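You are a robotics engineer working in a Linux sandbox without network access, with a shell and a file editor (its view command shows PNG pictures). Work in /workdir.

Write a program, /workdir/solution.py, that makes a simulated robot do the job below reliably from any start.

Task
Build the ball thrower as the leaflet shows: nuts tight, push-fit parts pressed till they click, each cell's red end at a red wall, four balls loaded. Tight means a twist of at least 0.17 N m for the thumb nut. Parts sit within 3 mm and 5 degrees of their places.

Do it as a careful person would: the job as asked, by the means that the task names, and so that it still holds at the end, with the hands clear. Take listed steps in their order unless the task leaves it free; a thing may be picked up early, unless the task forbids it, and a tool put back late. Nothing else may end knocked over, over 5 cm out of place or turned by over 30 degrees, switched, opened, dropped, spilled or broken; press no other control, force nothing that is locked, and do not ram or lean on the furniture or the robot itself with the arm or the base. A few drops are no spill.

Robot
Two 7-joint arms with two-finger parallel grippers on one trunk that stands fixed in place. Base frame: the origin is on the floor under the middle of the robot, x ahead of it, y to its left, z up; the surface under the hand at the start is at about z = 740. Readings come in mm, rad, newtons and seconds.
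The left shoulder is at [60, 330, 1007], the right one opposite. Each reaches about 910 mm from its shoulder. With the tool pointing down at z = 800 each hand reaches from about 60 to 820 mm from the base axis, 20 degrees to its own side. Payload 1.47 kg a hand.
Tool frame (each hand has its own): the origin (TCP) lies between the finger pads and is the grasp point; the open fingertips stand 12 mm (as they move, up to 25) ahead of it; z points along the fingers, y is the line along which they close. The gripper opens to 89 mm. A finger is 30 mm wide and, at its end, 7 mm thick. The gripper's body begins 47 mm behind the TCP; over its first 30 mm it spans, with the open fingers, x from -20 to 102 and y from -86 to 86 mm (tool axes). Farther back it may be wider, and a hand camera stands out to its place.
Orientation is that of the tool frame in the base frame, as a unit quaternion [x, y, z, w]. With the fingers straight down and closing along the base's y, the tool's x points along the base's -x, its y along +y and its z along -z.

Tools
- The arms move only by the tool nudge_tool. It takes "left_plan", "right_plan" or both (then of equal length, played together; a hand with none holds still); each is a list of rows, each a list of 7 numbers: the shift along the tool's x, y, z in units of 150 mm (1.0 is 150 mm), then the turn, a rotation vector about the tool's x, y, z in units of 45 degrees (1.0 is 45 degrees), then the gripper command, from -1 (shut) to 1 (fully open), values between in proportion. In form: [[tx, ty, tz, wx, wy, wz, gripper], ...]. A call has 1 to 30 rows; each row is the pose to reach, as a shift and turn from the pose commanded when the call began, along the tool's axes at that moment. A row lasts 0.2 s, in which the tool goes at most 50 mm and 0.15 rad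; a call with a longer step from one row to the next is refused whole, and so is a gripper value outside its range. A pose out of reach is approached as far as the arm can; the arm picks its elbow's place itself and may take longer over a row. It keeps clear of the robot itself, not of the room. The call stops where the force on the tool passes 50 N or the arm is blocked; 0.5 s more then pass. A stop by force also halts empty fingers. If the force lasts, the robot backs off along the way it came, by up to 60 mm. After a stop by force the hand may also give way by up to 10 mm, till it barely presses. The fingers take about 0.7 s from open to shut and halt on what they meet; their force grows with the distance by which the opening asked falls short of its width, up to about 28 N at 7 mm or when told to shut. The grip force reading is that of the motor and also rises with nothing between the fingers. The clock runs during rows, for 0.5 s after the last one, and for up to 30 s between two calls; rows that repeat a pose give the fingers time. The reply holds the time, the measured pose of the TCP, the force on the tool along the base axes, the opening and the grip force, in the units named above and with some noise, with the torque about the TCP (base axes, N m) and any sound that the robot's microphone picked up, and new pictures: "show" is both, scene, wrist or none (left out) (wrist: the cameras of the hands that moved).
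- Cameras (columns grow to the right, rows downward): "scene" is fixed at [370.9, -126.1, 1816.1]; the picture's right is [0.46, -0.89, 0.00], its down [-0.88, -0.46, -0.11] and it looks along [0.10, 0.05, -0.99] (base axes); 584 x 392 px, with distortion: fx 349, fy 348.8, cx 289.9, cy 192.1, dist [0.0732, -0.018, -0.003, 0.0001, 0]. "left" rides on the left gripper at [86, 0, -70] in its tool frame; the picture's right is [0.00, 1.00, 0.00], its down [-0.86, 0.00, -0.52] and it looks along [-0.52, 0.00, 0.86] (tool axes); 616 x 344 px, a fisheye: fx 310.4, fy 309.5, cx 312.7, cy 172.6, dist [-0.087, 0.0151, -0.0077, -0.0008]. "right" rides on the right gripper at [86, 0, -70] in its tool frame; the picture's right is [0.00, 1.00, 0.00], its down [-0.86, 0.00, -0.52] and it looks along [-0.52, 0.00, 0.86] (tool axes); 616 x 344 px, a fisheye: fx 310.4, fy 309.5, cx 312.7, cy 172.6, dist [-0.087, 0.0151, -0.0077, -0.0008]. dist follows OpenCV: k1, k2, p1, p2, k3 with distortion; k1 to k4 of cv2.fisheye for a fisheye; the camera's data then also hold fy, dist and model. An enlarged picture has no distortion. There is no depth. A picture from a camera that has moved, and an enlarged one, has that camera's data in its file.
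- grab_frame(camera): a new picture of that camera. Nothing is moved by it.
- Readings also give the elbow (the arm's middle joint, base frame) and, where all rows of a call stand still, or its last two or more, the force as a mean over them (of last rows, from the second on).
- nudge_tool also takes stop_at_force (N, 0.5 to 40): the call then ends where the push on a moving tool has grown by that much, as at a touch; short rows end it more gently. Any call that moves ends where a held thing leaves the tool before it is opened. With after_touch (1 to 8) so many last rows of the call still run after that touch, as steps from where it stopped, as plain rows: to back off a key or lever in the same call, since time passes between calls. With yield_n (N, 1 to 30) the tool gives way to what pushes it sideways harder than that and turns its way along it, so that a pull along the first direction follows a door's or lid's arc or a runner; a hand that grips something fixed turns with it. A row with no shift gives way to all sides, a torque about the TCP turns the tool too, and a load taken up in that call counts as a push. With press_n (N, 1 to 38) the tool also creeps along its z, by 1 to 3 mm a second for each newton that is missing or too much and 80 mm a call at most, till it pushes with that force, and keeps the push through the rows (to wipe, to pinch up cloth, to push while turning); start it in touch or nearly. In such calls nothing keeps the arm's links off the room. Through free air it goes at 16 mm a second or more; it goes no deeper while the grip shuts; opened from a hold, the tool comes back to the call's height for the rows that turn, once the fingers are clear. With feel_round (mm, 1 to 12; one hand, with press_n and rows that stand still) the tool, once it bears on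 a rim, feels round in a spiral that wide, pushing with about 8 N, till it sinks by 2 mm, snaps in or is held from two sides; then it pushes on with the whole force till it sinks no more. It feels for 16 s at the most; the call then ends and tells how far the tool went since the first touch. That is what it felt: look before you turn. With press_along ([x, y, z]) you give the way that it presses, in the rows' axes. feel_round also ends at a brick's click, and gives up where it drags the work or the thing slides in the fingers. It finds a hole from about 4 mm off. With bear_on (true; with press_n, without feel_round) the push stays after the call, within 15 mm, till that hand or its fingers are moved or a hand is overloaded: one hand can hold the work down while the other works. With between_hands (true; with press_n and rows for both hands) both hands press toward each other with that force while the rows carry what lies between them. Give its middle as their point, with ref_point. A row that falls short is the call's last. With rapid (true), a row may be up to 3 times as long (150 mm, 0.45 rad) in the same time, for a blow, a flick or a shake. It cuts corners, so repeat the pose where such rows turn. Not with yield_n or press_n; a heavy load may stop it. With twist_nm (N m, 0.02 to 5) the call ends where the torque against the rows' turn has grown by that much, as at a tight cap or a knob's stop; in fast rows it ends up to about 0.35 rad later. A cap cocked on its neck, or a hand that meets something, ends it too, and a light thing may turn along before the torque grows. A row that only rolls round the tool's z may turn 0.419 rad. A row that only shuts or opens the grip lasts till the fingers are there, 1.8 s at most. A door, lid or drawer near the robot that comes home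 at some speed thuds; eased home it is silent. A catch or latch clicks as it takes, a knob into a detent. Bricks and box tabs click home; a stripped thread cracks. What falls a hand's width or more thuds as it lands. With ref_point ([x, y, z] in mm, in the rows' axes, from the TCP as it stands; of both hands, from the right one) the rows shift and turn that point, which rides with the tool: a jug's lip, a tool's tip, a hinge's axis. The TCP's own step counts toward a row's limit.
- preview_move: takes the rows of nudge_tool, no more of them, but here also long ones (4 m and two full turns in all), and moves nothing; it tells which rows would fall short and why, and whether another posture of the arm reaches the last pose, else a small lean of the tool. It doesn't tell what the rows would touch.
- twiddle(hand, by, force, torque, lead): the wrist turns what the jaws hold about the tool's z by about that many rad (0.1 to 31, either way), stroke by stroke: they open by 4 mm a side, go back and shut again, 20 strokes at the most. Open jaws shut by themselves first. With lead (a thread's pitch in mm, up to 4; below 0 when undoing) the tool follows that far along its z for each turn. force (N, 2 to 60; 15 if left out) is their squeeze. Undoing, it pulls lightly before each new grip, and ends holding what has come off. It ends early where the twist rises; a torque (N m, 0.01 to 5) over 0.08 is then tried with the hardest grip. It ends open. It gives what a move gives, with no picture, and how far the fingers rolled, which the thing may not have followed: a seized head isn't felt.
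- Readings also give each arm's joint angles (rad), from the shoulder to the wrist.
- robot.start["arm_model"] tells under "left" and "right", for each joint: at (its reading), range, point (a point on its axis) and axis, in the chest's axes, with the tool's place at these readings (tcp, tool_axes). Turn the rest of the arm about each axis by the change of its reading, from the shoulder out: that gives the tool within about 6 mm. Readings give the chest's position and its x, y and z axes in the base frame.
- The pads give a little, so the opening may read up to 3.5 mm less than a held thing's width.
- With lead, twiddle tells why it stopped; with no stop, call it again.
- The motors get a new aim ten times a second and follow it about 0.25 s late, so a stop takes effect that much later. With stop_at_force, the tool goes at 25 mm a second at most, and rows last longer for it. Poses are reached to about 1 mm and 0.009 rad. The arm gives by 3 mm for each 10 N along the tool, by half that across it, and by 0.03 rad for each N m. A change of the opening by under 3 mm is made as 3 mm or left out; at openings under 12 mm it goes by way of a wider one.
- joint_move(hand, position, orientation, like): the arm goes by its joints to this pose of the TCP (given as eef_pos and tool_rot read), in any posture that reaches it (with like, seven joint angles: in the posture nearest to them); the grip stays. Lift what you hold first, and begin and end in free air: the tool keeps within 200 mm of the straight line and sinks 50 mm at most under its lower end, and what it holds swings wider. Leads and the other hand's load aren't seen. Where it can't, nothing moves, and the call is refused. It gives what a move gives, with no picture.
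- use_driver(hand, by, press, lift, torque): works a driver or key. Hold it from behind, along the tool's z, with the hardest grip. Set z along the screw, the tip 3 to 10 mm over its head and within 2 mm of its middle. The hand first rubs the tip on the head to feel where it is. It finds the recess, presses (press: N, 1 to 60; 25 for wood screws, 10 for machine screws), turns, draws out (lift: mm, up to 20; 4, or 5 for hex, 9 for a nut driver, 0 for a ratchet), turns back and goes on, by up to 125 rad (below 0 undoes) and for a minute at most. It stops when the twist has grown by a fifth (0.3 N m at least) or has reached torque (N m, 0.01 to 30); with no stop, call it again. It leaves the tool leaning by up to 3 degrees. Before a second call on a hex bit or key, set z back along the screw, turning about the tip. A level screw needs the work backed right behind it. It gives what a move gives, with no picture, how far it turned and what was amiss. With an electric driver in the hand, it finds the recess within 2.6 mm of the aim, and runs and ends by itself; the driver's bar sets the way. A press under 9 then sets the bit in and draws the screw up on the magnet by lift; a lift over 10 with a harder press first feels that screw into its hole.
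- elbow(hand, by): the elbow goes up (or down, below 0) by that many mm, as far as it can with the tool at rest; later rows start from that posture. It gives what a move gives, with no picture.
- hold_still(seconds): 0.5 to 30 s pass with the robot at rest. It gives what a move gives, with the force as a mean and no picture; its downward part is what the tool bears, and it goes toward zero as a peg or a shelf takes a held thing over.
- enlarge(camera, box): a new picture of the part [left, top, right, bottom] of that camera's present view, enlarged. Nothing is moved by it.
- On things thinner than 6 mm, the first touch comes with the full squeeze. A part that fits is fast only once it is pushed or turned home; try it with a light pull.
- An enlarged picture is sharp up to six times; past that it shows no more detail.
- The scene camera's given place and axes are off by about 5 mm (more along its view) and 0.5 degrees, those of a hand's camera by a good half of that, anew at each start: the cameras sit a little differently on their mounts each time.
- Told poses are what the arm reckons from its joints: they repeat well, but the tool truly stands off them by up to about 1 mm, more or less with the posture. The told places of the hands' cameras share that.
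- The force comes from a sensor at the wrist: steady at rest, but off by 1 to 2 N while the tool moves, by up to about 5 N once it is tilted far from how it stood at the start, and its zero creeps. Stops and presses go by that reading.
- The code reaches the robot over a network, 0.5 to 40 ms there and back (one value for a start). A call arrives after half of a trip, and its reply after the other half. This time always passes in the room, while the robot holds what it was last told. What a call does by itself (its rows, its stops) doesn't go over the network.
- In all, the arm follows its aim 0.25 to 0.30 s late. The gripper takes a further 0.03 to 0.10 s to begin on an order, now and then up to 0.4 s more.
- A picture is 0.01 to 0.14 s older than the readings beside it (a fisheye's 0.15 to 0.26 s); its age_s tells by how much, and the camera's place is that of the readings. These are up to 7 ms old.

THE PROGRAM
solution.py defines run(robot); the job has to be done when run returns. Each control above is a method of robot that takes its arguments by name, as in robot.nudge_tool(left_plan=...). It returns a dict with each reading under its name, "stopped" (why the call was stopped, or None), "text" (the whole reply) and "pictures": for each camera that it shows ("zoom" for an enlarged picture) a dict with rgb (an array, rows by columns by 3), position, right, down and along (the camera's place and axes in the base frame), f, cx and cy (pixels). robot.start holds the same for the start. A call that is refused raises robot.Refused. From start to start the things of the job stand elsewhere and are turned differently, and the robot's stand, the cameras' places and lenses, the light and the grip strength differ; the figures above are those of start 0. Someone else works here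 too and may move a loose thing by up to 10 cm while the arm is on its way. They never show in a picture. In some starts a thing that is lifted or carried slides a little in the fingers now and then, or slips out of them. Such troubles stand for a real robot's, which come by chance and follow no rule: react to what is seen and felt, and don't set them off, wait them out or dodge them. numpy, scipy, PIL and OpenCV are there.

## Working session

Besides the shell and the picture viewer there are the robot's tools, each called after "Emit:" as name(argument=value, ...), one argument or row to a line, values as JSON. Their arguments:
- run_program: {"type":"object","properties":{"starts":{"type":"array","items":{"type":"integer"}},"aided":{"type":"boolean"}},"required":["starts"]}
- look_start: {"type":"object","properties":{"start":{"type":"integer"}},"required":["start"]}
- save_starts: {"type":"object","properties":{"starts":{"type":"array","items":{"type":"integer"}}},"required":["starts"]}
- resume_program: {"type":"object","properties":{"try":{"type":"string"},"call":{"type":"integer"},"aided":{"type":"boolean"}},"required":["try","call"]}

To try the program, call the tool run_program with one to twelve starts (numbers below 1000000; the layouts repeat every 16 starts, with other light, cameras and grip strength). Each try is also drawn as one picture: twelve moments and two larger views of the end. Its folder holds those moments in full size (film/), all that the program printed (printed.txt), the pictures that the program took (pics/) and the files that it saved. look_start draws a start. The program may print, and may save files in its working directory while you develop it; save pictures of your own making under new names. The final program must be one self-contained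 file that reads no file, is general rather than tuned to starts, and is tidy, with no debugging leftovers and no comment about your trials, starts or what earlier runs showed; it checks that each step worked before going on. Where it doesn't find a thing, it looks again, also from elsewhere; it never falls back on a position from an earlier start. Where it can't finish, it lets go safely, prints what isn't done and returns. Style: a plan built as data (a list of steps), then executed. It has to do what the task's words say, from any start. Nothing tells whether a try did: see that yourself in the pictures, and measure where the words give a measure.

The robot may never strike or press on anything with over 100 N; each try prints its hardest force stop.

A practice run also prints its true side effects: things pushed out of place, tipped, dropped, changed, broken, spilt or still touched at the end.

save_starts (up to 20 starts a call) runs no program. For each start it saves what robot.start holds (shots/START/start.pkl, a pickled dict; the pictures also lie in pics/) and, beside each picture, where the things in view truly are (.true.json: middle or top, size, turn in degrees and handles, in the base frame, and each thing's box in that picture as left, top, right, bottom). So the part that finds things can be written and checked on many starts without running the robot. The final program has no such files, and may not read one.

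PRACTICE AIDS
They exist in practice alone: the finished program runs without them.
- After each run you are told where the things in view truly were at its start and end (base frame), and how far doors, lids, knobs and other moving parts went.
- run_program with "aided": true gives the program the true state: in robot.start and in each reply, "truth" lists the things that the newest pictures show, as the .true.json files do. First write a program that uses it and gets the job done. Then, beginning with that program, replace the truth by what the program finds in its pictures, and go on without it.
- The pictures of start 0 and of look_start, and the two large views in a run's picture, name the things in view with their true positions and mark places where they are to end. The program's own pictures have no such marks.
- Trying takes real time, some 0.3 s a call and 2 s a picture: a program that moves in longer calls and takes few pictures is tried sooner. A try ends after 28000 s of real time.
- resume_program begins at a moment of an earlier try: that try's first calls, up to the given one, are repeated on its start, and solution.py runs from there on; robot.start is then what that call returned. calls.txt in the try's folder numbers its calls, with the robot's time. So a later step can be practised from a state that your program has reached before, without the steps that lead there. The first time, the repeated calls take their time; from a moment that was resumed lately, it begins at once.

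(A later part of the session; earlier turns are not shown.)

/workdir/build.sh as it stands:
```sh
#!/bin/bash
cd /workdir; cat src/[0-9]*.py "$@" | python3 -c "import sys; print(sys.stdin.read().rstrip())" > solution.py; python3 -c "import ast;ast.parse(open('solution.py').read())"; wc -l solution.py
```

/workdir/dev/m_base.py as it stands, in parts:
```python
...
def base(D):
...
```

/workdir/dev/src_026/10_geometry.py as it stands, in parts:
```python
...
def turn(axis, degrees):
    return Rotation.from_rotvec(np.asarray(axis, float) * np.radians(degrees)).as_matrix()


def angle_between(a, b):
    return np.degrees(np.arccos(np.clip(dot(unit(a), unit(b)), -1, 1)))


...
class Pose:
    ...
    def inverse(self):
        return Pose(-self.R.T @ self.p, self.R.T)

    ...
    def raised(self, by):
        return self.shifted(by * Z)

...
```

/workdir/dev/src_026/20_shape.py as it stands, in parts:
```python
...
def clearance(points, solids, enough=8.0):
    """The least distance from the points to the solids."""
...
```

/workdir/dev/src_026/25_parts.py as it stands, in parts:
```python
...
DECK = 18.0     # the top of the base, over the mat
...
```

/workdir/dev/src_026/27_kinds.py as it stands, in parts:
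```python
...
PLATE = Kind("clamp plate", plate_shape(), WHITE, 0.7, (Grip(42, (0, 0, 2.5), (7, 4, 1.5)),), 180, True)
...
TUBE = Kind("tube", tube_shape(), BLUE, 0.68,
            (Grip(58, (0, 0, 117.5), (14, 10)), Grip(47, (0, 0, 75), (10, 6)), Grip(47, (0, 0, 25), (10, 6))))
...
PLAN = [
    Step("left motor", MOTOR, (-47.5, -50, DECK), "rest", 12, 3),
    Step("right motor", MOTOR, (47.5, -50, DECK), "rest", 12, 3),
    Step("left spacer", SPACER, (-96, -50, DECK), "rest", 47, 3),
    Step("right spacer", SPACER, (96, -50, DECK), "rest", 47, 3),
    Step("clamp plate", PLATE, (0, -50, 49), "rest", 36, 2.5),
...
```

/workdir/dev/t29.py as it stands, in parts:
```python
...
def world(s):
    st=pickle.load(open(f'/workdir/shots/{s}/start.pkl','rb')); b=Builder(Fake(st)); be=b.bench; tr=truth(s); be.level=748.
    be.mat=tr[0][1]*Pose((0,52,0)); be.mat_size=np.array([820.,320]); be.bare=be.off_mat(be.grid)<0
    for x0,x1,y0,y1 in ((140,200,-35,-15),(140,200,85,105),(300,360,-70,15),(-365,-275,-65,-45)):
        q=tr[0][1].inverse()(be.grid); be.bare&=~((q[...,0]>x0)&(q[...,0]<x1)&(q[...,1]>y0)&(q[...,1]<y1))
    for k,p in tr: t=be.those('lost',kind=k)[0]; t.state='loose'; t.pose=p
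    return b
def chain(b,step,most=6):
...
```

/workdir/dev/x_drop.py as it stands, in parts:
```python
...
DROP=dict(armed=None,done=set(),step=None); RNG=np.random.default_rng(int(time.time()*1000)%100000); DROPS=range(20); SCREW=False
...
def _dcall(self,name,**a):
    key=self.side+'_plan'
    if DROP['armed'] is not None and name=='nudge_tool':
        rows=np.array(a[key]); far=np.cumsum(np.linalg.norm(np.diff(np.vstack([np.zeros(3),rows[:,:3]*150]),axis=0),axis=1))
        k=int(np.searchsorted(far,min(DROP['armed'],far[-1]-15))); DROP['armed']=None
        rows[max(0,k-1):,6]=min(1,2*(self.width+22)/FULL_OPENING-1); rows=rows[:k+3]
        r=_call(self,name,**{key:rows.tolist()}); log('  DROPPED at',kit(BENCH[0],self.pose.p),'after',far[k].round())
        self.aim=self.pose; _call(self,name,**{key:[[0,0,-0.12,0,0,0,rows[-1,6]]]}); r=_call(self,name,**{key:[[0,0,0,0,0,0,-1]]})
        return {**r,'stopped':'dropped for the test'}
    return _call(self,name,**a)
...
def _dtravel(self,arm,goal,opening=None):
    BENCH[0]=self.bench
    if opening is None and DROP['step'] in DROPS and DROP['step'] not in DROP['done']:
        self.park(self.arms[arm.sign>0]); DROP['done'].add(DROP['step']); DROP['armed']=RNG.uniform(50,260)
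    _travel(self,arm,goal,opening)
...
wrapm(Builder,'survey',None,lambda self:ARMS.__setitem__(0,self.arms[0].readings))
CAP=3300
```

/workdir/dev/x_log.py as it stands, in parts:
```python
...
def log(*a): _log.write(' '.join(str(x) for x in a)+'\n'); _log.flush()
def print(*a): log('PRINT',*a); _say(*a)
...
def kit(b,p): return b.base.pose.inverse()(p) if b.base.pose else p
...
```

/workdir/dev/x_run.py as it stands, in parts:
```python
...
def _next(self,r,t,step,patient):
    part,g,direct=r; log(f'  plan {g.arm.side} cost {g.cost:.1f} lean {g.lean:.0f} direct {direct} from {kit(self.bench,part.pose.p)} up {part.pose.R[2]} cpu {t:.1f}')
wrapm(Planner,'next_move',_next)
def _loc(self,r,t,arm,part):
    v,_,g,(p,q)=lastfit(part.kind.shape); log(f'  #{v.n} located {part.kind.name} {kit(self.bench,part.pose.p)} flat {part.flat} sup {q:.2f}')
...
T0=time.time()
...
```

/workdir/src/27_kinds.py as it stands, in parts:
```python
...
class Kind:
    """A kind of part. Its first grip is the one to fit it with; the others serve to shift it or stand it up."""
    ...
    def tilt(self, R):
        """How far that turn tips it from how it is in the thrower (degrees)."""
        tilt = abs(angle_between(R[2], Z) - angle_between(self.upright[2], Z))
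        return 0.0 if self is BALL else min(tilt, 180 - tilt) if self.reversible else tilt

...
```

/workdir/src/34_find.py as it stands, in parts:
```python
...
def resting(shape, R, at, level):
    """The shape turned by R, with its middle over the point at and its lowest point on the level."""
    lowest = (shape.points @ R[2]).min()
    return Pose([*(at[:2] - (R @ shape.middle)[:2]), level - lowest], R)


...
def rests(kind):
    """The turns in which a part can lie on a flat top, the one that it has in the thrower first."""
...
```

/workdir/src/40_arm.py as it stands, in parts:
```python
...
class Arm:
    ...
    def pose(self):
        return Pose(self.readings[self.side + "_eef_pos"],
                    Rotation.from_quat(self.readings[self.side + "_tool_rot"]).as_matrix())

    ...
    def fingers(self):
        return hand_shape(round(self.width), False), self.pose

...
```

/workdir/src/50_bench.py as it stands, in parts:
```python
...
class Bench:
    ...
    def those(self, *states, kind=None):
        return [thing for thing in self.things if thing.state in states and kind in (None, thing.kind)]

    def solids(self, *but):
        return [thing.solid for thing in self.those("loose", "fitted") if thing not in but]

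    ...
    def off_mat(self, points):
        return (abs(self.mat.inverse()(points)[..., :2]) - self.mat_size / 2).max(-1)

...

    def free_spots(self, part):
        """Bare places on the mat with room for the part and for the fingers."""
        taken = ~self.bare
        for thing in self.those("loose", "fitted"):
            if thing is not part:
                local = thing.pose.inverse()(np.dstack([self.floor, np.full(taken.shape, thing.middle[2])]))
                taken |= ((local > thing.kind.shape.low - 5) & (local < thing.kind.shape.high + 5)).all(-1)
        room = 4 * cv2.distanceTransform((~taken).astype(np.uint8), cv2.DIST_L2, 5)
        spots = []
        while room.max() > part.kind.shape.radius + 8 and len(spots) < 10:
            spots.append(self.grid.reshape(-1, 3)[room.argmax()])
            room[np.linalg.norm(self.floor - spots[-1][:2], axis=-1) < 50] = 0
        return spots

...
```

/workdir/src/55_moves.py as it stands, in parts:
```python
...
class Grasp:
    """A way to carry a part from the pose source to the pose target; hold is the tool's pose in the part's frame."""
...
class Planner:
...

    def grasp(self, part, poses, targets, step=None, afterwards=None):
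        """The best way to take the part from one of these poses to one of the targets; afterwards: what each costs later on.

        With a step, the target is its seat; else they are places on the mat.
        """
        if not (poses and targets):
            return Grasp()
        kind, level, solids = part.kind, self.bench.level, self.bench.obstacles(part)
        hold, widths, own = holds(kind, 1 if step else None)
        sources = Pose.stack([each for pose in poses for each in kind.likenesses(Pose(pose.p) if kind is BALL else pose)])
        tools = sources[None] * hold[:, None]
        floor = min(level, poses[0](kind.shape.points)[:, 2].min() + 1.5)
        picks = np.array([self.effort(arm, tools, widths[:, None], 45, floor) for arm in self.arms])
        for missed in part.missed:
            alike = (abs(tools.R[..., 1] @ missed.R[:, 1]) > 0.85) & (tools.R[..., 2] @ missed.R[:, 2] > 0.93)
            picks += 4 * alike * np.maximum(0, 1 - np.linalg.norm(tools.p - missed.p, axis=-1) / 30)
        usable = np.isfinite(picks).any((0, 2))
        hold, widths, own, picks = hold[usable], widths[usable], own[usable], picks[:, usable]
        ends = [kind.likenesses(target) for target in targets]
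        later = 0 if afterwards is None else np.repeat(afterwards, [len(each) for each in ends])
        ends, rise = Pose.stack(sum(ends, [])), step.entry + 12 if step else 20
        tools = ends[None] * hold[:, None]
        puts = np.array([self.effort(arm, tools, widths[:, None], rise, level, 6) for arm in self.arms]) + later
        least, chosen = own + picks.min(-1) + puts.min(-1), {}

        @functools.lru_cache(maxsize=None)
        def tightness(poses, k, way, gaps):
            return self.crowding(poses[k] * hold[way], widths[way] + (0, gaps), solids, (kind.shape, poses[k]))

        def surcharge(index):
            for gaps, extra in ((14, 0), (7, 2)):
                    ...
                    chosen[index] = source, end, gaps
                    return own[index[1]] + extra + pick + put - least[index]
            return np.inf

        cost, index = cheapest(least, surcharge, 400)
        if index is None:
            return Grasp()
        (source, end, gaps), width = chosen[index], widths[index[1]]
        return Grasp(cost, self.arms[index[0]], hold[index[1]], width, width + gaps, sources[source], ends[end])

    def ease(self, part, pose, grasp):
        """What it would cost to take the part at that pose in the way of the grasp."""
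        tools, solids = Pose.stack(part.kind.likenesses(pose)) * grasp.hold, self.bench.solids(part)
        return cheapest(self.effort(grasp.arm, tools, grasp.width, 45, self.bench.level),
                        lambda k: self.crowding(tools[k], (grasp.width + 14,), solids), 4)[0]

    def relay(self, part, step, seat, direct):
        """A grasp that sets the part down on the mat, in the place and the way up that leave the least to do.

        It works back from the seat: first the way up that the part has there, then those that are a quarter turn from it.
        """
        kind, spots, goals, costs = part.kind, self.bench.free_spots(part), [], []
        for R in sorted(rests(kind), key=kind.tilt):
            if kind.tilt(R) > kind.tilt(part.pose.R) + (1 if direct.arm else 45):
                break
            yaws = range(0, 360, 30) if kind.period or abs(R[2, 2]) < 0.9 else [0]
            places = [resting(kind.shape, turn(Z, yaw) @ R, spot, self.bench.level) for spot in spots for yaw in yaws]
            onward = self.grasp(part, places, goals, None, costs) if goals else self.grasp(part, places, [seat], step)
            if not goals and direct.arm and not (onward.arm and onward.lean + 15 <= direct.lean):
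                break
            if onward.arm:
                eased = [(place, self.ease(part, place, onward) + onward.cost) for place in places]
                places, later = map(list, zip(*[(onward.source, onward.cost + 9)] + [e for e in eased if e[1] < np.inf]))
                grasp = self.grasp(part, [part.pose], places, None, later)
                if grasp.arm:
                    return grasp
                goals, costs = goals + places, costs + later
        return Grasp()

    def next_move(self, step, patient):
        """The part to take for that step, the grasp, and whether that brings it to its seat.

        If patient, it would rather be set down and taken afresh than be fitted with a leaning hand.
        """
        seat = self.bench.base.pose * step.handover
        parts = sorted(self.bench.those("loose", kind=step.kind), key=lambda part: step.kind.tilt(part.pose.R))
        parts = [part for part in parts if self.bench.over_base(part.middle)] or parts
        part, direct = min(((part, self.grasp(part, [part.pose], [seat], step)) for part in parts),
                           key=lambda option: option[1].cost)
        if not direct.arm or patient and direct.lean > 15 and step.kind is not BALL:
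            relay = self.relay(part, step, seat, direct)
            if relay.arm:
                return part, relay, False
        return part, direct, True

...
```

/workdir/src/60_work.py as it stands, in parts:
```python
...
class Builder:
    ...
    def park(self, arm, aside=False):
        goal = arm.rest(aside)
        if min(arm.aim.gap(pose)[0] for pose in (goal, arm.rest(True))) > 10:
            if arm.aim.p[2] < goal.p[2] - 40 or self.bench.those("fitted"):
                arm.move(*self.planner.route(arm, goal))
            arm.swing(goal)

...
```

```bash
cd /workdir; python3 - <<'E'
import re
p='src/55_moves.py'; s=open(p).read()
old=s[s.index('    def relay(self'):s.index('    def next_move(')]
new='''    def relay(self, part, step, seat, direct):
        """A grasp that sets the part down on the mat, in the place and the way up that leave the least to do.

        It works back from the seat: first the way up that the part has there, then those that are a quarter turn from it.
        """
        kind, spots, goals, costs = part.kind, self.bench.free_spots(part), [], []
        for R in sorted(rests(kind), key=kind.tilt):
            if kind.tilt(R) > kind.tilt(part.pose.R) + (1 if direct.arm else 45):
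                break
            yaws = range(0, 360, 30) if kind.period or abs(R[2, 2]) < 0.9 else [0]
            places = [resting(kind.shape, turn(Z, yaw) @ R, spot, self.bench.level) for spot in spots for yaw in yaws]
            onward = [self.grasp([arm], part, places, goals, None, costs) if goals else self.grasp([arm], part, places, [seat], step)
                      for arm in self.arms]
            onward = [each for each in onward if each.arm and (goals or not direct.arm or each.lean + 15 <= direct.lean)]
            if onward:
                eased = [(place, min(self.ease(part, place, each) + each.cost for each in onward)) for place in places]
                eased = [(each.source, each.cost + 9) for each in onward] + [each for each in eased if each[1] < np.inf]
                places, later = map(list, zip(*eased))
                grasp = self.grasp(self.arms, part, [part.pose], places, None, later)
                if grasp.arm:
                    return grasp
                goals, costs = goals + places, costs + later
            elif not goals:
                break
        return Grasp()

'''
s=s.replace(old,new)
s=s.replace('def grasp(self, part, poses, targets, step=None, afterwards=None):','def grasp(self, arms, part, poses, targets, step=None, afterwards=None):')
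s=s.replace('"""The best way to take the part from one of these poses to one of the targets; afterwards: what each costs later on.\n\n        With a step, the target is its seat; else they are places on the mat.','"""The best way for one of the arms to take the part from one of these poses to one of the targets.\n\n        With a step, the target is its seat; else they are places on the mat, and afterwards is what each costs later on.')
s=s.replace('45, floor) for arm in self.arms])','45, floor) for arm in arms])').replace('level, 6) for arm in self.arms])','level, 6) for arm in arms])')
s=s.replace('return Grasp(cost, self.arms[index[0]], hold','return Grasp(cost, arms[index[0]], hold')
s=s.replace('self.grasp(part, [part.pose], [seat], step)) for part in parts','self.grasp(self.arms, part, [part.pose], [seat], step)) for part in parts')
open(p,'w').write(s)
E
cat dev/t10.py | head -30; export OMP_NUM_THREADS=1; (timeout 560 python3 dev/t29.py 1 4 7 8 > /tmp/a.txt &  timeout 560 python3 dev/t29.py 9 12 13 14 > /tmp/b.txt; wait); cat /tmp/a.txt /tmp/b.txt
```

```text
import sys,pickle,json,time
sys.path.insert(0,'/workdir/dev')
exec(open('/workdir/dev/core.py').read())
np.set_printoptions(precision=2,suppress=True,linewidth=200)
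KN={'base':BASE,'plate':PLATE,'motor':MOTOR,'spacer':SPACER,'nut':NUT,'wheel':WHEEL,'cell':CELL,'board':BOARD,'knob':KNOB,'servo':SERVO,'feeder':FEEDER,'tube':TUBE,'ball':BALL}
LAY=[('base',0,0,0,0),('plate',170,35.5,10,90),('motor',-170,5.5,0,0),('motor',-230,5.5,0,0),('spacer',-170,-59,0,0),('spacer',-225,-59,0,0),('nut',-289,-54,0,0),('nut',-349,-54,0,0),
('wheel',245,155.5,0,0),('wheel',335,155.5,0,0),('cell',330,0.4,9.2,0),('cell',330,-54.6,9.2,0),('board',255,15.3,0,0),('knob',255,77.3,0,0),('servo',245,-54.6,0,0),('feeder',-175.3,84.5,0,0),('tube',-86.4,164,0,0)]+[('ball',x,y,20,0) for x in(-250,-320) for y in (85,155)]
def truth(i):
    T={}
    for c in ['scene','left','right']:
        for t in json.load(open(f'/workdir/shots/{i%16}/pics/000_{c}.true.json'))['things']: T.setdefault(t['name'],set()).add(tuple(t['centre']))
    b=np.array(list(T['thrower base'])[0]); b[2]=748
    w=np.mean(list(T['flywheel']),0); n=np.mean(list(T['thumb nut']),0); d=w-n
    yaw=np.degrees(np.arctan2(d[1],d[0])-np.arctan2(155.5+54,290+319))
    O=Pose(b,turn(Z,yaw))
    return [(KN[n],O*Pose((x,y,z),turn(Z,a)@(turn(Y,90) if n=='cell' else np.eye(3)))) for n,x,y,z,a in LAY]
def load(f):
    j=json.load(open(f+'.json')); j['rgb']=cv2.imread(f+'.png')[...,::-1]; return j
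if __name__=='__main__':
    for k in KN.values(): print(k.name,[R[2] for R in rests(k)])
    rows=[]
    for s,c in ((96,'left'),(64,'right'),(9,'right')):
        v=View(pickle.load(open(f'/workdir/shots/{s}/start.pkl','rb'))['pictures'][c]); print(v.mat)
        ims=[v.rgb[...,::-1]]+[np.repeat(((v.gain(c)+1)*127).astype(np.uint8)[...,None],3,2) for c in range(1,12)]
        rows+=[np.hstack(ims[:6]),np.hstack(ims[6:])]
    cv2.imwrite('/tmp/o.png',cv2.resize(np.vstack(rows),None,fx=.52,fy=.52,interpolation=cv2.INTER_AREA))
1 mot:L3.9 mot:L4.1 spa:L3.2 spa:L3.6 pla:R4.8 nut:L3.3 nut:L3.6 fly:R5.2 fly:R5.2/10,10 cel:R15.7/10,10>0@-199,-35+L6.4/10,10 cel:R12.9/10,10>0@-199,-35+L4.6 boa:R5.3 kno:R4.3 ser:R5.2/10,10 fee:L4.4 tub:R17.1/40,40>0@314,115+R5.1 bal:L4.3 bal:L4.3 bal:L5.3 bal:L5.5 max 10.6s
4 mot:L4.1 mot:L4.4 spa:L3.5 spa:R3.7 pla:R4.4 nut:L3.4 nut:R5.8/10,10 fly:R5.3/10,10 fly:R5.4/10,10 cel:R6.8/10,10 cel:R4.9 boa:R5.1 kno:R4.2 ser:R3.8 fee:L5.9/10,10 tub:R16.1/30,30>0@311,115+R5.3/10,10 bal:L7.5/10,10 bal:L7.6/10,10 bal:L7.8/10,10 bal:L8.0/10,10 max 1.7s
7 mot:L4.0 mot:L4.2 spa:L3.4 spa:L3.7 pla:R4.9 nut:L3.4 nut:L3.7 fly:R4.2 fly:R4.5 cel:R16.4/20,20>0@-202,-28+L6.5/10,10 cel:R13.9/20,20>0@-202,-28+L4.7 boa:R5.4 kno:R4.3 ser:R5.2/10,10 fee:L4.4 tub:L7.2/20,20 bal:L4.4 bal:L4.4 bal:L6.7/10,10 bal:L6.8/10,10 max 8.1s
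8 mot:L3.9 mot:L4.0 spa:L3.2 spa:L3.5 pla:R5.2 nut:L3.3 nut:L3.6 fly:R5.9/10,10 fly:R5.6/10,10 cel:L8.3/10,10 cel:L15.4/30,30>0@-203,-28+L4.8 boa:R5.7 kno:R4.6 ser:L4.6 fee:L4.2 tub:L6.6/20,20 bal:L4.2 bal:L4.3 bal:L6.4/10,10 bal:L6.5/10,10 max 1.6s
9 mot:L3.8 mot:L4.0 spa:L3.2 spa:L3.6 pla:R4.7 nut:L3.1 nut:L3.5 fly:R5.5/10,10 fly:R5.3/10,10 cel:R14.2/10,10>0@-203,-27+L6.3/10,10 cel:R7.8/10,10 boa:R5.3 kno:R4.4 ser:R4.7 fee:L4.4 tub:L6.2/10,10 bal:L4.1 bal:L4.2 bal:L4.4 bal:L4.4 max 11.9s
12 mot:L4.2 mot:L4.4 spa:L3.6 spa:R3.7 pla:R4.5 nut:L3.6 nut:L5.9/10,10 fly:R4.5 fly:R4.6 cel:R6.8/10,10 cel:R4.9 boa:R5.1 kno:R4.2 ser:R3.8 fee:L5.9/10,10 tub:R13.9/30,30>0@310,113+R4.0 bal:L7.5/10,10 bal:L7.6/10,10 bal:L8.0/10,10 bal:L8.2/10,10 max 1.8s
13 mot:L4.2 mot:L4.4 spa:L3.6 spa:L3.9 pla:R5.1 nut:L3.7 nut:L4.0 fly:R5.8/10,10 fly:R6.0/10,10 cel:R19.0/30,30>0@-202,-28+L6.7/10,10 cel:R16.1/30,30>0@-202,-28+L4.9 boa:R5.6 kno:R4.6 ser:L7.5/20,20 fee:L7.2/10,10 tub:R23.6/60,60>0@302,115+R6.7/10,10 bal:L6.6/10,10 bal:L6.6/10,10 bal:L8.5/20,20 bal:L8.6/20,20 max 5.5s
14 mot:L3.6 mot:L3.7 spa:L3.0 spa:L3.3 pla:L4.1 nut:L3.1 nut:L3.4 fly:R4.1 fly:R4.0 cel:L7.0/10,10 cel:L13.1/20,20>0@-204,-27+L4.4 boa:R5.3 kno:R4.3 ser:L4.5 fee:L3.9 tub:L5.2/10,10 bal:L4.0 bal:L4.0 bal:L4.2 bal:L4.2 max 1.2s
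```

```bash
cd /workdir; cat > dev/t30.py <<'E'
exec(open('/workdir/dev/t29.py').read())
for s in map(int,sys.argv[1:]):
    b=world(s); be=b.bench; P=b.planner
    for step in PLAN[:15]:
        part=be.those('loose',kind=step.kind)[0]; part.state,part.step='fitted',step; part.pose=be.base.pose*step.seat
    step=PLAN[15]; part=be.those('loose',kind=TUBE)[0]; seat=be.base.pose*step.handover
    print(s,'base',be.base.pose.p,be.base.pose.heading,'tube',part.pose.p)
    d=P.grasp(b.arms,part,[part.pose],[seat],step); print('direct',d.arm and (d.arm.side,d.cost,d.lean))
    spots=be.free_spots(part); print([tuple(be.base.pose.inverse()(p)[:2].round()) for p in spots])
    places=[resting(TUBE.shape,np.eye(3),p,748) for p in spots]
    for a in b.arms:
        g=P.grasp([a],part,places,[seat],step)
        if g.arm:
            print(a.side,g.cost,g.lean,be.base.pose.inverse()(g.source.p),np.array([P.ease(part,p,g) for p in places]))
        g=P.grasp([a],part,[part.pose],places)
        if g.arm: print(' first leg',a.side,g.cost,g.lean,be.base.pose.inverse()(g.target.p))
E
python3 dev/t30.py 1 4 7 13; grep -A3 "=== 15" runs/025_start1/log.txt | cut -c1-200;  grep "plan" runs/025_start1/log.txt | tail -8 | cut -c1-200; grep "plan " runs/025_start4/log.txt | tail -12 | cut -c1-200
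```

```text
1 base [606.  25. 748.] -89.74800486950679 tube [769.62 112.12 748.  ]
direct ('left', np.float64(6.773902412070456), np.float64(20.000000000314866))
[(np.float64(314.0), np.float64(115.0))]
right 5.110309452014027 0.00011459347208369784 [313.51 114.62   0.  ] [2.07]
 first leg right 9.8929768945312 40.00000000013658 [313.51 114.62   0.  ]
4 base [612. -89. 748.] -86.37393708654413 tube [770.21   7.6  748.  ]
direct ('right', np.float64(7.965906801630114), np.float64(30.000000000198472))
[(np.float64(311.0), np.float64(115.0))]
right 5.30923048566088 10.000000000649868 [310.87 114.57   0.  ] [2.75]
 first leg right 8.085561094253729 30.000000000198483 [310.87 114.57   0.  ]
7 base [613.  21. 748.] -93.61158435163962 tube [782.12  96.9  748.  ]
direct ('left', np.float64(7.234061064827719), np.float64(20.00000000031485))
[(np.float64(311.0), np.float64(113.0))]
right 5.290795758873372 10.000000000649905 [310.51 112.78   0.  ] [2.58]
 first leg right 9.965930793868296 40.00000000013658 [310.51 112.78   0.  ]
13 base [652.  33. 748.] -93.89198088611691 tube [821.49 108.07 748.  ]
direct ('left', np.float64(8.320755524536215), np.float64(30.000000000198483))
[(np.float64(302.0), np.float64(115.0))]
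right 6.683385209521276 10.000000000649905 [301.91 114.76   0.  ] [2.95]
 first leg right 14.014181949706174 60.00000000006615 [301.91 114.76   0.  ]
=== 15 tube after call 493 t=760.8 real 1444
  plan left cost 6.8 lean 20 direct True from [-85.35 171.79   0.06] up [ 0. -0.  1.] cpu 0.2
  #495 [764.5] looked round left eye [-60.95  66.83 192.21] missing [] cpu 0.0 level 748.6
  #496 located tube [-84.1  171.76   0.48] flat True sup 0.74
  plan left cost 4.3 lean 0 direct True from [-320.66   91.56   19.59] up [-0.  0.  1.] cpu 0.2
  [806.7] picked w 33.3 in hand vs plan [-2.71 -0.19 -0.39  0.02 -0.16 -0.13] sup 0.50
  plan left cost 4.3 lean 0 direct True from [-250.84   93.58   18.38] up [0. 0. 1.] cpu 0.1
  [827.7] picked w 32.3 in hand vs plan [-0.83 -0.3   0.32 -0.29 -0.09 -1.57] sup 0.52
  plan left cost 5.1 lean 0 direct True from [-320.97  161.97   18.42] up [-0. -0.  1.] cpu 0.1
  [848.8] picked w 32.3 in hand vs plan [-0.57 -0.17 -0.36  0.07  0.09 -0.19] sup 0.47
  plan left cost 5.3 lean 0 direct True from [-250.44  161.24   19.39] up [-0.  0.  1.] cpu 0.0
  [870.6] picked w 33.3 in hand vs plan [-1.24 -0.32 -0.01 -0.31 -0.09 -0.7 ] sup 0.46
  plan right cost 10.9 lean 30 direct False from [-86.27 169.73  -0.07] up [ 0.   -0.01  1.  ] cpu 0.2
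  [684.5] picked w 57.1 in hand vs plan [ 0.12  1.   -0.14  0.4  -0.07 -0.22] sup 0.47
  plan right cost 4.8 lean 0 direct True from [297.61 122.31  -0.84] up [0. 0. 1.] cpu 0.0
  [701.8] picked w 56.8 in hand vs plan [ 1.07 -0.38  0.85 -0.48 -0.43 -0.02] sup 0.49
  plan left cost 7.2 lean 10 direct True from [-320.84   84.75   19.78] up [-0.  0.  1.] cpu 1.0
  [745.8] picked w 33.2 in hand vs plan [-0.94 -0.29 -0.3   0.04 -0.3   0.37] sup 0.53
  plan left cost 7.5 lean 10 direct True from [-253.25   83.41   20.11] up [ 0. -0.  1.] cpu 0.7
  [779.2] picked w 33.2 in hand vs plan [-0.47  0.59 -0.05  0.07  0.03  0.01] sup 0.55
  plan left cost 7.6 lean 10 direct True from [-324.62  152.56   17.7 ] up [-0.  0.  1.] cpu 0.5
  [811.7] picked w 33.2 in hand vs plan [-0.24  0.11 -0.18  0.18 -0.07 -0.04] sup 0.50
  plan left cost 7.8 lean 10 direct True from [-254.2   154.22   17.91] up [0. 0. 1.] cpu 0.3
  [844.3] picked w 33.2 in hand vs plan [-0.43  0.99  0.26  0.33  0.14 -0.05] sup 0.45
```

```bash
cd /workdir; python3 - <<'E'
p='src/50_bench.py'; s=open(p).read()
s=s.replace('''    def free_spots(self, part):
        """Bare places on the mat with room for the part and for the fingers."""
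        taken = ~self.bare
''','''    def free_spots(self, part, R):
        """The roomiest bare places on the mat for the part, turned by R."""
        taken, shape = ~self.bare, part.kind.shape
''')
s=s.replace("while room.max() > part.kind.shape.radius + 8 and len(spots) < 10:","while room.max() > np.hypot(*(R @ (shape.points - shape.middle).T)[:2]).max() + 14 and len(spots) < 10:")
open(p,'w').write(s)
p='src/55_moves.py'; s=open(p).read()
s=s.replace("kind, spots, goals, costs = part.kind, self.bench.free_spots(part), [], []","kind, goals, costs = part.kind, [], []")
s=s.replace("""            places = [resting(kind.shape, turn(Z, yaw) @ R, spot, self.bench.level) for spot in spots for yaw in yaws]
""","""            places = [resting(kind.shape, turn(Z, yaw) @ R, spot, self.bench.level)
                      for spot in self.bench.free_spots(part, R) for yaw in yaws]
""")
open(p,'w').write(s)
E
export OMP_NUM_THREADS=1; (timeout 560 python3 dev/t29.py 1 4 7 8 > /tmp/a.txt &  timeout 560 python3 dev/t29.py 9 12 13 14 > /tmp/b.txt; wait); cat /tmp/a.txt /tmp/b.txt
```

```text
1 mot:L3.9 mot:L4.1 spa:L3.2 spa:L3.6 pla:R4.8 nut:L3.3 nut:L3.6 fly:R5.2 fly:R5.2/10,10 cel:R15.7/10,10>0@-199,-35+L6.4/10,10 cel:R12.9/10,10>0@-199,-35+L4.6 boa:R5.3 kno:R4.3 ser:R5.2/10,10 fee:L4.4 tub:L11.7/20,20>0@-203,-15+L3.7 bal:L4.3 bal:L4.3 bal:L5.3 bal:L5.5 max 10.0s
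4 mot:L4.1 mot:L4.4 spa:L3.5 spa:R3.7 pla:R4.4 nut:L3.4 nut:R5.8/10,10 fly:R5.3/10,10 fly:R5.4/10,10 cel:R6.8/10,10 cel:R4.9 boa:R5.1 kno:R4.2 ser:R3.8 fee:L5.9/10,10 tub:R13.6/30,30>0@238,35+R3.9 bal:L7.5/10,10 bal:L7.6/10,10 bal:L7.8/10,10 bal:L8.0/10,10 max 1.6s
7 mot:L4.0 mot:L4.2 spa:L3.4 spa:L3.7 pla:R4.9 nut:L3.4 nut:L3.7 fly:R4.2 fly:R4.5 cel:R16.4/20,20>0@-202,-28+L6.5/10,10 cel:R13.9/20,20>0@-202,-28+L4.7 boa:R5.4 kno:R4.3 ser:R5.2/10,10 fee:L4.4 tub:L12.3/20,20>0@-202,-20+L3.7 bal:L4.4 bal:L4.4 bal:L6.7/10,10 bal:L6.8/10,10 max 8.1s
8 mot:L3.9 mot:L4.0 spa:L3.2 spa:L3.5 pla:R5.2 nut:L3.3 nut:L3.6 fly:R5.9/10,10 fly:R5.6/10,10 cel:L8.3/10,10 cel:L15.4/30,30>0@-203,-28+L4.8 boa:R5.7 kno:R4.6 ser:L4.6 fee:L4.2 tub:L11.6/20,20>0@-203,-20+L3.6 bal:L4.2 bal:L4.3 bal:L6.4/10,10 bal:L6.5/10,10 max 1.6s
9 mot:L3.8 mot:L4.0 spa:L3.2 spa:L3.6 pla:R4.7 nut:L3.1 nut:L3.5 fly:R5.5/10,10 fly:R5.3/10,10 cel:R14.2/10,10>0@-203,-27+L6.3/10,10 cel:R7.8/10,10 boa:R5.3 kno:R4.4 ser:R4.7 fee:L4.4 tub:L6.2/10,10 bal:L4.1 bal:L4.2 bal:L4.4 bal:L4.4 max 11.4s
12 mot:L4.2 mot:L4.4 spa:L3.6 spa:R3.7 pla:R4.5 nut:L3.6 nut:L5.9/10,10 fly:R4.5 fly:R4.6 cel:R6.8/10,10 cel:R4.9 boa:R5.1 kno:R4.2 ser:R3.8 fee:L5.9/10,10 tub:R13.3/30,30>0@241,35+R3.7 bal:L7.5/10,10 bal:L7.6/10,10 bal:L8.0/10,10 bal:L8.2/10,10 max 1.7s
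13 mot:L4.2 mot:L4.4 spa:L3.6 spa:L3.9 pla:R5.1 nut:L3.7 nut:L4.0 fly:R5.8/10,10 fly:R6.0/10,10 cel:R19.0/30,30>0@-202,-28+L6.7/10,10 cel:R16.1/30,30>0@-202,-28+L4.9 boa:R5.6 kno:R4.6 ser:L7.5/20,20 fee:L7.2/10,10 tub:L15.6/30,30>0@-202,-20+L5.2/10,10 bal:L6.6/10,10 bal:L6.6/10,10 bal:L8.5/20,20 bal:L8.6/20,20 max 5.5s
14 mot:L3.6 mot:L3.7 spa:L3.0 spa:L3.3 pla:L4.1 nut:L3.1 nut:L3.4 fly:R4.1 fly:R4.0 cel:L7.0/10,10 cel:L13.1/20,20>0@-204,-27+L4.4 boa:R5.3 kno:R4.3 ser:L4.5 fee:L3.9 tub:L5.2/10,10 bal:L4.0 bal:L4.0 bal:L4.2 bal:L4.2 max 1.2s
```

```bash
cd /workdir; cat > dev/t31.py <<'E'
exec(open('/workdir/dev/t29.py').read())
seed=int(sys.argv[1]); rng=np.random.default_rng(seed); T0=time.time()
steps=[int(a) for a in sys.argv[2:]]
for k in steps:
  step=PLAN[k]
  for ri,R in enumerate(rests(step.kind)):
    for rep in range(2):
        s=int(rng.integers(16)); b=world(s); be=b.bench
        for st in PLAN[:k]:
            part=be.those('loose',kind=st.kind)[0]; part.state,part.step='fitted',st; part.pose=be.base.pose*st.seat
        ps=be.those('loose',kind=step.kind); part=ps[0]
        for o in ps[1:]: o.kind=Kind(o.kind.name+'x',o.kind.shape,0,0)
        a,c=part.middle,be.base.pose(step.place)
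        for _ in range(300):
            at=a+rng.random()*(c-a)+rng.normal(0,25,3); q=be.base.pose.inverse()(at)
            lev=748+(DECK if (abs(q[:2])<(119,84)).all() else 0)
            pose=resting(step.kind.shape,turn(Z,rng.uniform(0,360))@R,at,lev)
            if clearance(pose.raised(1)(step.kind.shape.points),be.solids(part))>0.3 and be.off_mat(at)<-10: break
        else: print('no place'); continue
        part.pose=pose; o,ok,t=chain(b,step)
        print('  ' if ok else '!!',k,step.kind.name,'up',R[2].round(1),'lay',s,'at',q[:2].round(),'deck' if lev>750 else 'mat','+'.join(o),f'{t:.0f}s',flush=True)
E
export OMP_NUM_THREADS=1; (timeout 570 python3 dev/t31.py 1 0 3 4 5 7 9 11 > /tmp/a.txt &  timeout 570 python3 dev/t31.py 2 12 13 14 15 16 1 2 > /tmp/b.txt; wait); cat /tmp/a.txt /tmp/b.txt
```

```text
   0 motor up [0. 0. 1.] lay 7 at [-22. -37.] deck L4.4 1s
   0 motor up [0. 0. 1.] lay 8 at [-78. -26.] deck L4.5 2s
   0 motor up [ 0.9  0.  -0.4] lay 13 at [-117.  -16.] deck L30.5/7,20>90@-333,32+L16.8/60,30>0@-361,14+L4.2 5s
   0 motor up [ 0.9  0.  -0.4] lay 8 at [-114.  -36.] deck L29.4/7,20>90@-327,16+L16.5/60,30>0@-168,-3+L3.7 7s
   0 motor up [1. 0. 0.] lay 7 at [-113.  -29.] deck L17.1/40,50>0@-361,14+L3.9 5s
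   0 motor up [1. 0. 0.] lay 7 at [-154.   -2.] mat R17.7/30,60>0@371,48+R4.1 3s
   3 spacer up [0. 0. 1.] lay 10 at [-146.  -74.] mat L3.7 1s
   3 spacer up [0. 0. 1.] lay 4 at [-166.  -59.] mat R3.7 0s
   3 spacer up [ 0.  0. -1.] lay 3 at [110. -82.] deck R3.0 1s
   3 spacer up [ 0.  0. -1.] lay 9 at [-208.  -88.] mat L3.5 0s
   3 spacer up [1. 0. 0.] lay 14 at [ 80. -61.] deck L26.5>90@-208,-18+L16.4/40,50>0@-200,-31+L3.4 63s
   3 spacer up [1. 0. 0.] lay 9 at [ 67. -74.] deck L16.0/40,50>0@-227,-65+L3.5 11s
   4 clamp plate up [0. 0. 1.] lay 8 at [191.  28.] mat R7.0 0s
   4 clamp plate up [0. 0. 1.] lay 3 at [180.  63.] mat R6.1 0s
!! 4 clamp plate up [ 0.  0. -1.] lay 12 at [154.   7.] mat NONE 1s
!! 4 clamp plate up [ 0.  0. -1.] lay 0 at [156.  36.] mat NONE 1s
   4 clamp plate up [-0.4 -0.1  0.9] lay 7 at [151.  46.] mat R6.8/7,20 0s
   4 clamp plate up [-0.4 -0.1  0.9] lay 10 at [119.  39.] mat R6.4/27,0 0s
!! 4 clamp plate up [0. 1. 0.] lay 3 at [212.  18.] mat NONE 0s
!! 4 clamp plate up [0. 1. 0.] lay 14 at [107.  32.] deck NONE 0s
!! 4 clamp plate up [-0. -1.  0.] lay 2 at [140.  21.] mat NONE 0s
!! 4 clamp plate up [-0. -1.  0.] lay 12 at [185.  41.] mat NONE 0s
   5 thumb nut up [0. 0. 1.] lay 0 at [-85. -77.] deck L11.6/10,10 158s
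   5 thumb nut up [0. 0. 1.] lay 11 at [-255.  -67.] mat L3.0 0s
   5 thumb nut up [ 0.  0. -1.] lay 3 at [-231.  -95.] mat L34.9/30,60>90@-316,8+L16.7/30,60>0@-361,14+L3.3 6s
   5 thumb nut up [ 0.  0. -1.] lay 9 at [-252.  -77.] mat L35.0/30,60>90@-307,8+L16.8/30,60>0@-360,13+L3.3 11s
   5 thumb nut up [1. 0. 0.] lay 5 at [-134.  -68.] mat L24.7>90@-207,-26+L16.0/30,60>0@-360,14+L3.1 7s
   5 thumb nut up [1. 0. 0.] lay 8 at [-93. -22.] deck L22.2/30,60>0@-296,5+L3.5 3s
   7 flywheel up [0. 0. 1.] lay 1 at [246. 170.] mat R5.7/10,10 0s
   7 flywheel up [0. 0. 1.] lay 9 at [152.  77.] mat R3.9 0s
   7 flywheel up [ 0.  0. -1.] lay 10 at [254. 133.] mat R4.1 0s
   7 flywheel up [ 0.  0. -1.] lay 8 at [189. 127.] mat R6.0/10,10 0s
   7 flywheel up [1. 0. 0.] lay 9 at [191. 117.] mat L16.7/40,50>0@-356,8+L3.2 1s
   7 flywheel up [1. 0. 0.] lay 10 at [169. 108.] mat R15.9/60,30>0@-246,3+L3.3 2s
   9 cell up [-1.  0.  0.] lay 2 at [209.  -1.] mat L14.4>0@-203,-27+L6.1/10,10 9s
   9 cell up [-1.  0.  0.] lay 6 at [192.  -2.] mat R7.4/10,10 2s
   9 cell up [0. 0. 1.] lay 13 at [95. -6.] deck R22.4/60,30>0@-202,-28+L7.2/10,10 56s
   9 cell up [0. 0. 1.] lay 11 at [242. -13.] mat R19.2/50,40>0@-322,8+L6.1/10,10 11s
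   9 cell up [ 0.  0. -1.] lay 14 at [222.  39.] mat L19.3/60,30>0@-204,-27+L6.0/10,10 7s
   9 cell up [ 0.  0. -1.] lay 15 at [112.  13.] deck R18.9/60,30>0@340,83+R6.8/10,10 16s
   9 cell up [1. 0. 0.] lay 4 at [319.  71.] mat R7.7/10,10 1s
   9 cell up [1. 0. 0.] lay 10 at [193.  26.] mat R15.6/10,10>0@-202,-25+L6.3/10,10 7s
   11 control board up [0. 0. 1.] lay 14 at [185.  20.] mat R6.5 0s
   11 control board up [0. 0. 1.] lay 1 at [226.  15.] mat R5.5 0s
   11 control board up [ 0.3  0.  -1. ] lay 8 at [194.  -5.] mat R31.8/14,55>95@357,85+R19.4/35,60>0@342,84+R5.9 3s
   11 control board up [ 0.3  0.  -1. ] lay 8 at [230.  16.] mat R39.2/43,45>95@357,85+R21.5/35,60>0@342,84+R6.5 2s
   11 control board up [ 1.   0.  -0.1] lay 10 at [154.  12.] mat R23.3/35,60>0@342,80+R5.6 2s
   11 control board up [ 1.   0.  -0.1] lay 12 at [233.   9.] mat R19.6/35,60>0@343,83+R5.6 1s
   11 control board up [-0.6 -0.1  0.8] lay 0 at [143. -11.] mat R16.1/3,40>0@344,82+R4.8 4s
   11 control board up [-0.6 -0.1  0.8] lay 5 at [197.  18.] mat L12.3/30,10 2s
   11 control board up [-0.   1.  -0.1] lay 5 at [146.  92.] mat L29.2/5,5>95@-186,-30+L20.4/35,60>0@-356,10+L5.7 3s
   11 control board up [-0.   1.  -0.1] lay 13 at [254.  -8.] mat R24.1/35,60>0@344,82+R6.5 1s
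   11 control board up [-0.  -1.  -0.1] lay 15 at [228.  33.] mat R20.4/35,60>0@229,153+R5.3 1s
   11 control board up [-0.  -1.  -0.1] lay 9 at [223.  26.] mat L20.7/35,60>0@-244,1+L6.1 1s
   12 knob up [0. 0. 1.] lay 13 at [267.  59.] mat R4.5 0s
   12 knob up [0. 0. 1.] lay 4 at [218.  90.] mat R4.2 0s
   12 knob up [ 0.  0. -1.] lay 4 at [170.  41.] mat R36.1/60,30>90@231,40+R17.8/60,30>0@273,81+R4.2 4s
   12 knob up [ 0.  0. -1.] lay 2 at [163.  54.] mat R34.4/60,30>90@338,75+R17.0/60,30>0@239,36+R3.7 4s
   12 knob up [1. 0. 0.] lay 11 at [215.  36.] mat R17.8/30,60>0@269,82+R3.7 2s
   12 knob up [1. 0. 0.] lay 14 at [148.  42.] mat R17.4/60,30>0@242,35+R4.2 3s
   13 servo up [0. 0. 1.] lay 4 at [274. -27.] mat R3.9 0s
   13 servo up [0. 0. 1.] lay 1 at [203. -16.] mat R7.4/10,10 0s
   13 servo up [-0. -0. -1.] lay 13 at [285. -77.] mat R43.6/60,30>90@329,79+R26.7/50,40>0@-200,-28+L8.3/10,10 5s
   13 servo up [-0. -0. -1.] lay 13 at [34. 55.] deck R46.7/60,30>90@329,79+R26.7/50,40>0@-200,-28+L8.3/10,10 6s
   13 servo up [ 1.  -0.   0.3] lay 8 at [180.  16.] mat R16.7/35,40>0@-204,-27+L4.4 1s
!! 13 servo up [ 1.  -0.   0.3] lay 15 at [14. 44.] deck NONE 25s
   13 servo up [-1.   0.   0.3] lay 3 at [158. -29.] mat R15.8/15,60>0@240,33+R3.9 4s
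   13 servo up [-1.   0.   0.3] lay 0 at [215. -48.] mat R15.2/15,60>0@239,33+R4.8 4s
   13 servo up [0. 1. 0.] lay 10 at [206. -73.] mat R20.5/50,40>0@239,36+R5.8 1s
   13 servo up [0. 1. 0.] lay 14 at [36. 69.] deck L31.8>90@-213,-15+L18.6/40,50>0@-203,-28+L4.5 11s
   13 servo up [-0. -1.  0.] lay 15 at [186. -43.] mat R23.5/30,60>0@262,135+R4.2 1s
   13 servo up [-0. -1.  0.] lay 1 at [269. -42.] mat L23.0/30,60>0@-240,2+L4.2 1s
   14 feeder up [0. 0. 1.] lay 3 at [-179.  101.] mat L4.7 0s
   14 feeder up [0. 0. 1.] lay 7 at [-211.   75.] mat L5.6 0s
   14 feeder up [ 0.  0. -1.] lay 4 at [-155.   75.] mat R32.2/50,43>87@-158,5+L16.0/37,50>0@-203,-17+R4.7 4s
   14 feeder up [ 0.  0. -1.] lay 11 at [-151.   69.] mat L34.3/60,33>87@-201,33+L14.9/37,50>0@-202,-17+L3.8 4s
   14 feeder up [1. 0. 0.] lay 5 at [-165.   90.] mat L22.0/2,2>88@-175,13+L13.4/38,50>0@-201,-29+L3.3 2s
   14 feeder up [1. 0. 0.] lay 7 at [-161.  115.] mat L27.9/2,2>88@-161,8+L14.6/58,30>0@-202,-19+L4.1 2s
   14 feeder up [-1. -0.  0.] lay 7 at [-212.   50.] mat L16.1/48,40>0@-203,-20+L4.9 1s
   14 feeder up [-1. -0.  0.] lay 13 at [-176.   61.] mat L28.9/2,2>88@-161,8+L15.9/58,30>0@-203,-20+L5.1 8s
   14 feeder up [-0.  1. -0.] lay 5 at [-193.   62.] mat L18.1/61,30>0@-201,-29+L3.3 3s
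   14 feeder up [-0.  1. -0.] lay 1 at [-177.   72.] mat L17.9/31,60>0@-204,-15+L4.8 1s
   14 feeder up [ 0. -1.  0.] lay 10 at [-146.   89.] mat L15.2/47,40>0@-202,-24+L4.1 1s
   14 feeder up [ 0. -1.  0.] lay 8 at [-179.   88.] mat L25.7/3,3>87@-161,6+L15.1/37,50>0@-204,-20+L4.0 1s
   15 tube up [0. 0. 1.] lay 4 at [-63. 115.] mat R12.2/20,20>0@238,35+R3.9 1s
   15 tube up [0. 0. 1.] lay 8 at [-65. 131.] mat L5.4/10,10 0s
   15 tube up [ 0.  0. -1.] lay 9 at [-12. 126.] mat R34.6/60,32>88@251,121+R15.6/28,60>0@241,33+R3.9 4s
   15 tube up [ 0.  0. -1.] lay 6 at [-30. 119.] mat R28.7/60,32>88@284,166+R13.4/38,50>0@237,34+R3.2 1s
   15 tube up [1. 0. 0.] lay 0 at [-58. 151.] mat R14.1/38,50>0@238,33+R3.3 1s
   15 tube up [1. 0. 0.] lay 6 at [-89. 150.] mat L17.3/28,60>0@-203,-15+L3.5 9s
   16 ball up [0. 0. 1.] lay 10 at [-218.   71.] mat L4.1 0s
   16 ball up [0. 0. 1.] lay 14 at [-233.   98.] mat L4.1 0s
   1 motor up [0. 0. 1.] lay 1 at [-49. -18.] deck L4.7 2s
   1 motor up [0. 0. 1.] lay 4 at [-160.  -27.] mat R4.1 0s
   1 motor up [ 0.9  0.  -0.4] lay 0 at [-176.   -9.] mat L26.1/27,0>90@-329,31+L15.2/50,40>0@-291,13+L3.6 6s
   1 motor up [ 0.9  0.  -0.4] lay 11 at [-78.  18.] deck R27.6/17,10>90@328,85+R15.6/60,30>0@357,67+R3.5 6s
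   1 motor up [1. 0. 0.] lay 7 at [-20. -74.] deck R19.3/40,50>0@325,70+R4.1 8s
   1 motor up [1. 0. 0.] lay 14 at [ -5. -76.] deck L19.8/30,60>0@-290,12+L3.6 10s
   2 spacer up [0. 0. 1.] lay 7 at [-139.  -55.] mat L4.4 2s
   2 spacer up [0. 0. 1.] lay 2 at [-113.  -30.] deck L3.0 1s
   2 spacer up [ 0.  0. -1.] lay 13 at [-179.  -54.] mat L3.7 0s
   2 spacer up [ 0.  0. -1.] lay 0 at [-149.   17.] mat L3.4 0s
   2 spacer up [1. 0. 0.] lay 12 at [-147.  -39.] mat L22.7/30,60>0@-287,12+L3.8 3s
   2 spacer up [1. 0. 0.] lay 7 at [-162.  -62.] mat L17.7/50,40>0@-167,-66+L3.4 4s
```

```bash
cd /workdir; python3 - <<'E'
p='dev/x_run.py'; s=open(p).read()
s=s.replace("part,g,direct=r; log(f'  plan {g.arm.side} cost {g.cost:.1f} lean {g.lean:.0f} direct {direct} from {kit(self.bench,part.pose.p)} up {part.pose.R[2]} cpu {t:.1f}')",
"""part,g,direct=r
    if not g.arm: return log(f'  plan NONE from {kit(self.bench,part.pose.p)} up {part.pose.R[2]} cpu {t:.1f}')
    log(f'  plan {g.arm.side} cost {g.cost:.1f} lean {angle_between((g.source*g.hold).R[:,2],-Z):.0f},{g.lean:.0f} w {g.width} from {kit(self.bench,part.pose.p)} up {part.pose.R[2]}'+('' if direct else f' RELAY to {kit(self.bench,g.target.p)} up {g.target.R[2]}')+f' cpu {t:.1f}')""")
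open(p,'w').write(s)
p='dev/x_drop.py'; s=open(p).read()
s=s.replace("if DROP['armed'] is not None and name=='nudge_tool':","if DROP['armed'] is not None and name=='nudge_tool' and self is DROP['arm']:")
s=s.replace("self.park(self.arms[arm.sign>0]); DROP['done']","DROP['arm']=arm; DROP['done']")
s=s.replace("RNG.uniform(50,260)","RNG.uniform(40,220)")
open(p,'w').write(s)
E
cat > dev/t32.py <<'E'
exec(open('/workdir/dev/t29.py').read())
rng=np.random.default_rng(0)
k=4; step=PLAN[k]
for s in (12,0,3):
  for R in rests(PLATE)[:2]:
    for at,yaw in (((160,10),90),((165,10),70),((200,10),90),((150,10),90),((250,20),10)):
        b=world(s); be=b.bench
        for st in PLAN[:k]:
            part=be.those('loose',kind=st.kind)[0]; part.state,part.step='fitted',st; part.pose=be.base.pose*st.seat
        part=be.those('loose',kind=PLATE)[0]
        part.pose=resting(PLATE.shape,be.base.pose.R@turn(Z,yaw)@R,be.base.pose((*at,0)),748)
        c=clearance(part.pose.raised(1)(PLATE.shape.points),be.solids(part))
        print(s,R[2],at,yaw,f'{c:.1f}',chain(b,step))
E
python3 dev/t32.py
```

```text
12 [0. 0. 1.] (160, 10) 90 8.0 (['R8.7'], True, 0.6764678955078125)
12 [0. 0. 1.] (165, 10) 70 -2.4 (['R6.4'], True, 0.07773518562316895)
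12 [0. 0. 1.] (200, 10) 90 8.0 (['NONE'], False, 0.26096296310424805)
12 [0. 0. 1.] (150, 10) 90 8.0 (['NONE'], False, 0.7122876644134521)
12 [0. 0. 1.] (250, 20) 10 -1.3 (['NONE'], False, 0.47854161262512207)
12 [ 0.  0. -1.] (160, 10) 90 8.0 (['R8.7'], True, 0.5447530746459961)
12 [ 0.  0. -1.] (165, 10) 70 -2.4 (['R6.4'], True, 0.0771021842956543)
12 [ 0.  0. -1.] (200, 10) 90 8.0 (['NONE'], False, 0.2613792419433594)
12 [ 0.  0. -1.] (150, 10) 90 8.0 (['NONE'], False, 0.7222549915313721)
12 [ 0.  0. -1.] (250, 20) 10 -1.3 (['NONE'], False, 0.46715521812438965)
0 [0. 0. 1.] (160, 10) 90 8.0 (['R8.3'], True, 0.5507900714874268)
0 [0. 0. 1.] (165, 10) 70 -2.4 (['R5.6'], True, 0.05259561538696289)
0 [0. 0. 1.] (200, 10) 90 8.0 (['NONE'], False, 0.4741666316986084)
0 [0. 0. 1.] (150, 10) 90 8.0 (['NONE'], False, 0.7259368896484375)
0 [0. 0. 1.] (250, 20) 10 -1.3 (['NONE'], False, 0.4651305675506592)
0 [ 0.  0. -1.] (160, 10) 90 8.0 (['R8.3'], True, 0.5383706092834473)
0 [ 0.  0. -1.] (165, 10) 70 -2.4 (['R5.6'], True, 0.05116128921508789)
0 [ 0.  0. -1.] (200, 10) 90 8.0 (['NONE'], False, 0.46808648109436035)
0 [ 0.  0. -1.] (150, 10) 90 8.0 (['NONE'], False, 0.7215793132781982)
0 [ 0.  0. -1.] (250, 20) 10 -1.3 (['NONE'], False, 0.4534733295440674)
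3 [0. 0. 1.] (160, 10) 90 8.0 (['L8.5'], True, 0.803185224533081)
3 [0. 0. 1.] (165, 10) 70 -2.4 (['R5.5'], True, 0.052793264389038086)
3 [0. 0. 1.] (200, 10) 90 8.0 (['NONE'], False, 0.4715995788574219)
3 [0. 0. 1.] (150, 10) 90 8.0 (['NONE'], False, 0.7193343639373779)
3 [0. 0. 1.] (250, 20) 10 -1.3 (['NONE'], False, 0.4576609134674072)
3 [ 0.  0. -1.] (160, 10) 90 8.0 (['L8.5'], True, 0.8385090827941895)
3 [ 0.  0. -1.] (165, 10) 70 -2.4 (['R5.5'], True, 0.05462813377380371)
3 [ 0.  0. -1.] (200, 10) 90 8.0 (['NONE'], False, 0.4953165054321289)
3 [ 0.  0. -1.] (150, 10) 90 8.0 (['NONE'], False, 0.7490999698638916)
3 [ 0.  0. -1.] (250, 20) 10 -1.3 (['NONE'], False, 0.4912893772125244)
```

```bash
cd /workdir; sed -i 's/^CAP=3300/CAP=4200/' dev/x_drop.py; ./build.sh dev/x_log.py dev/x_run.py dev/x_drop.py; rm -rf dev/src_027; cp -r src dev/src_027
```

```text
2337 solution.py
```

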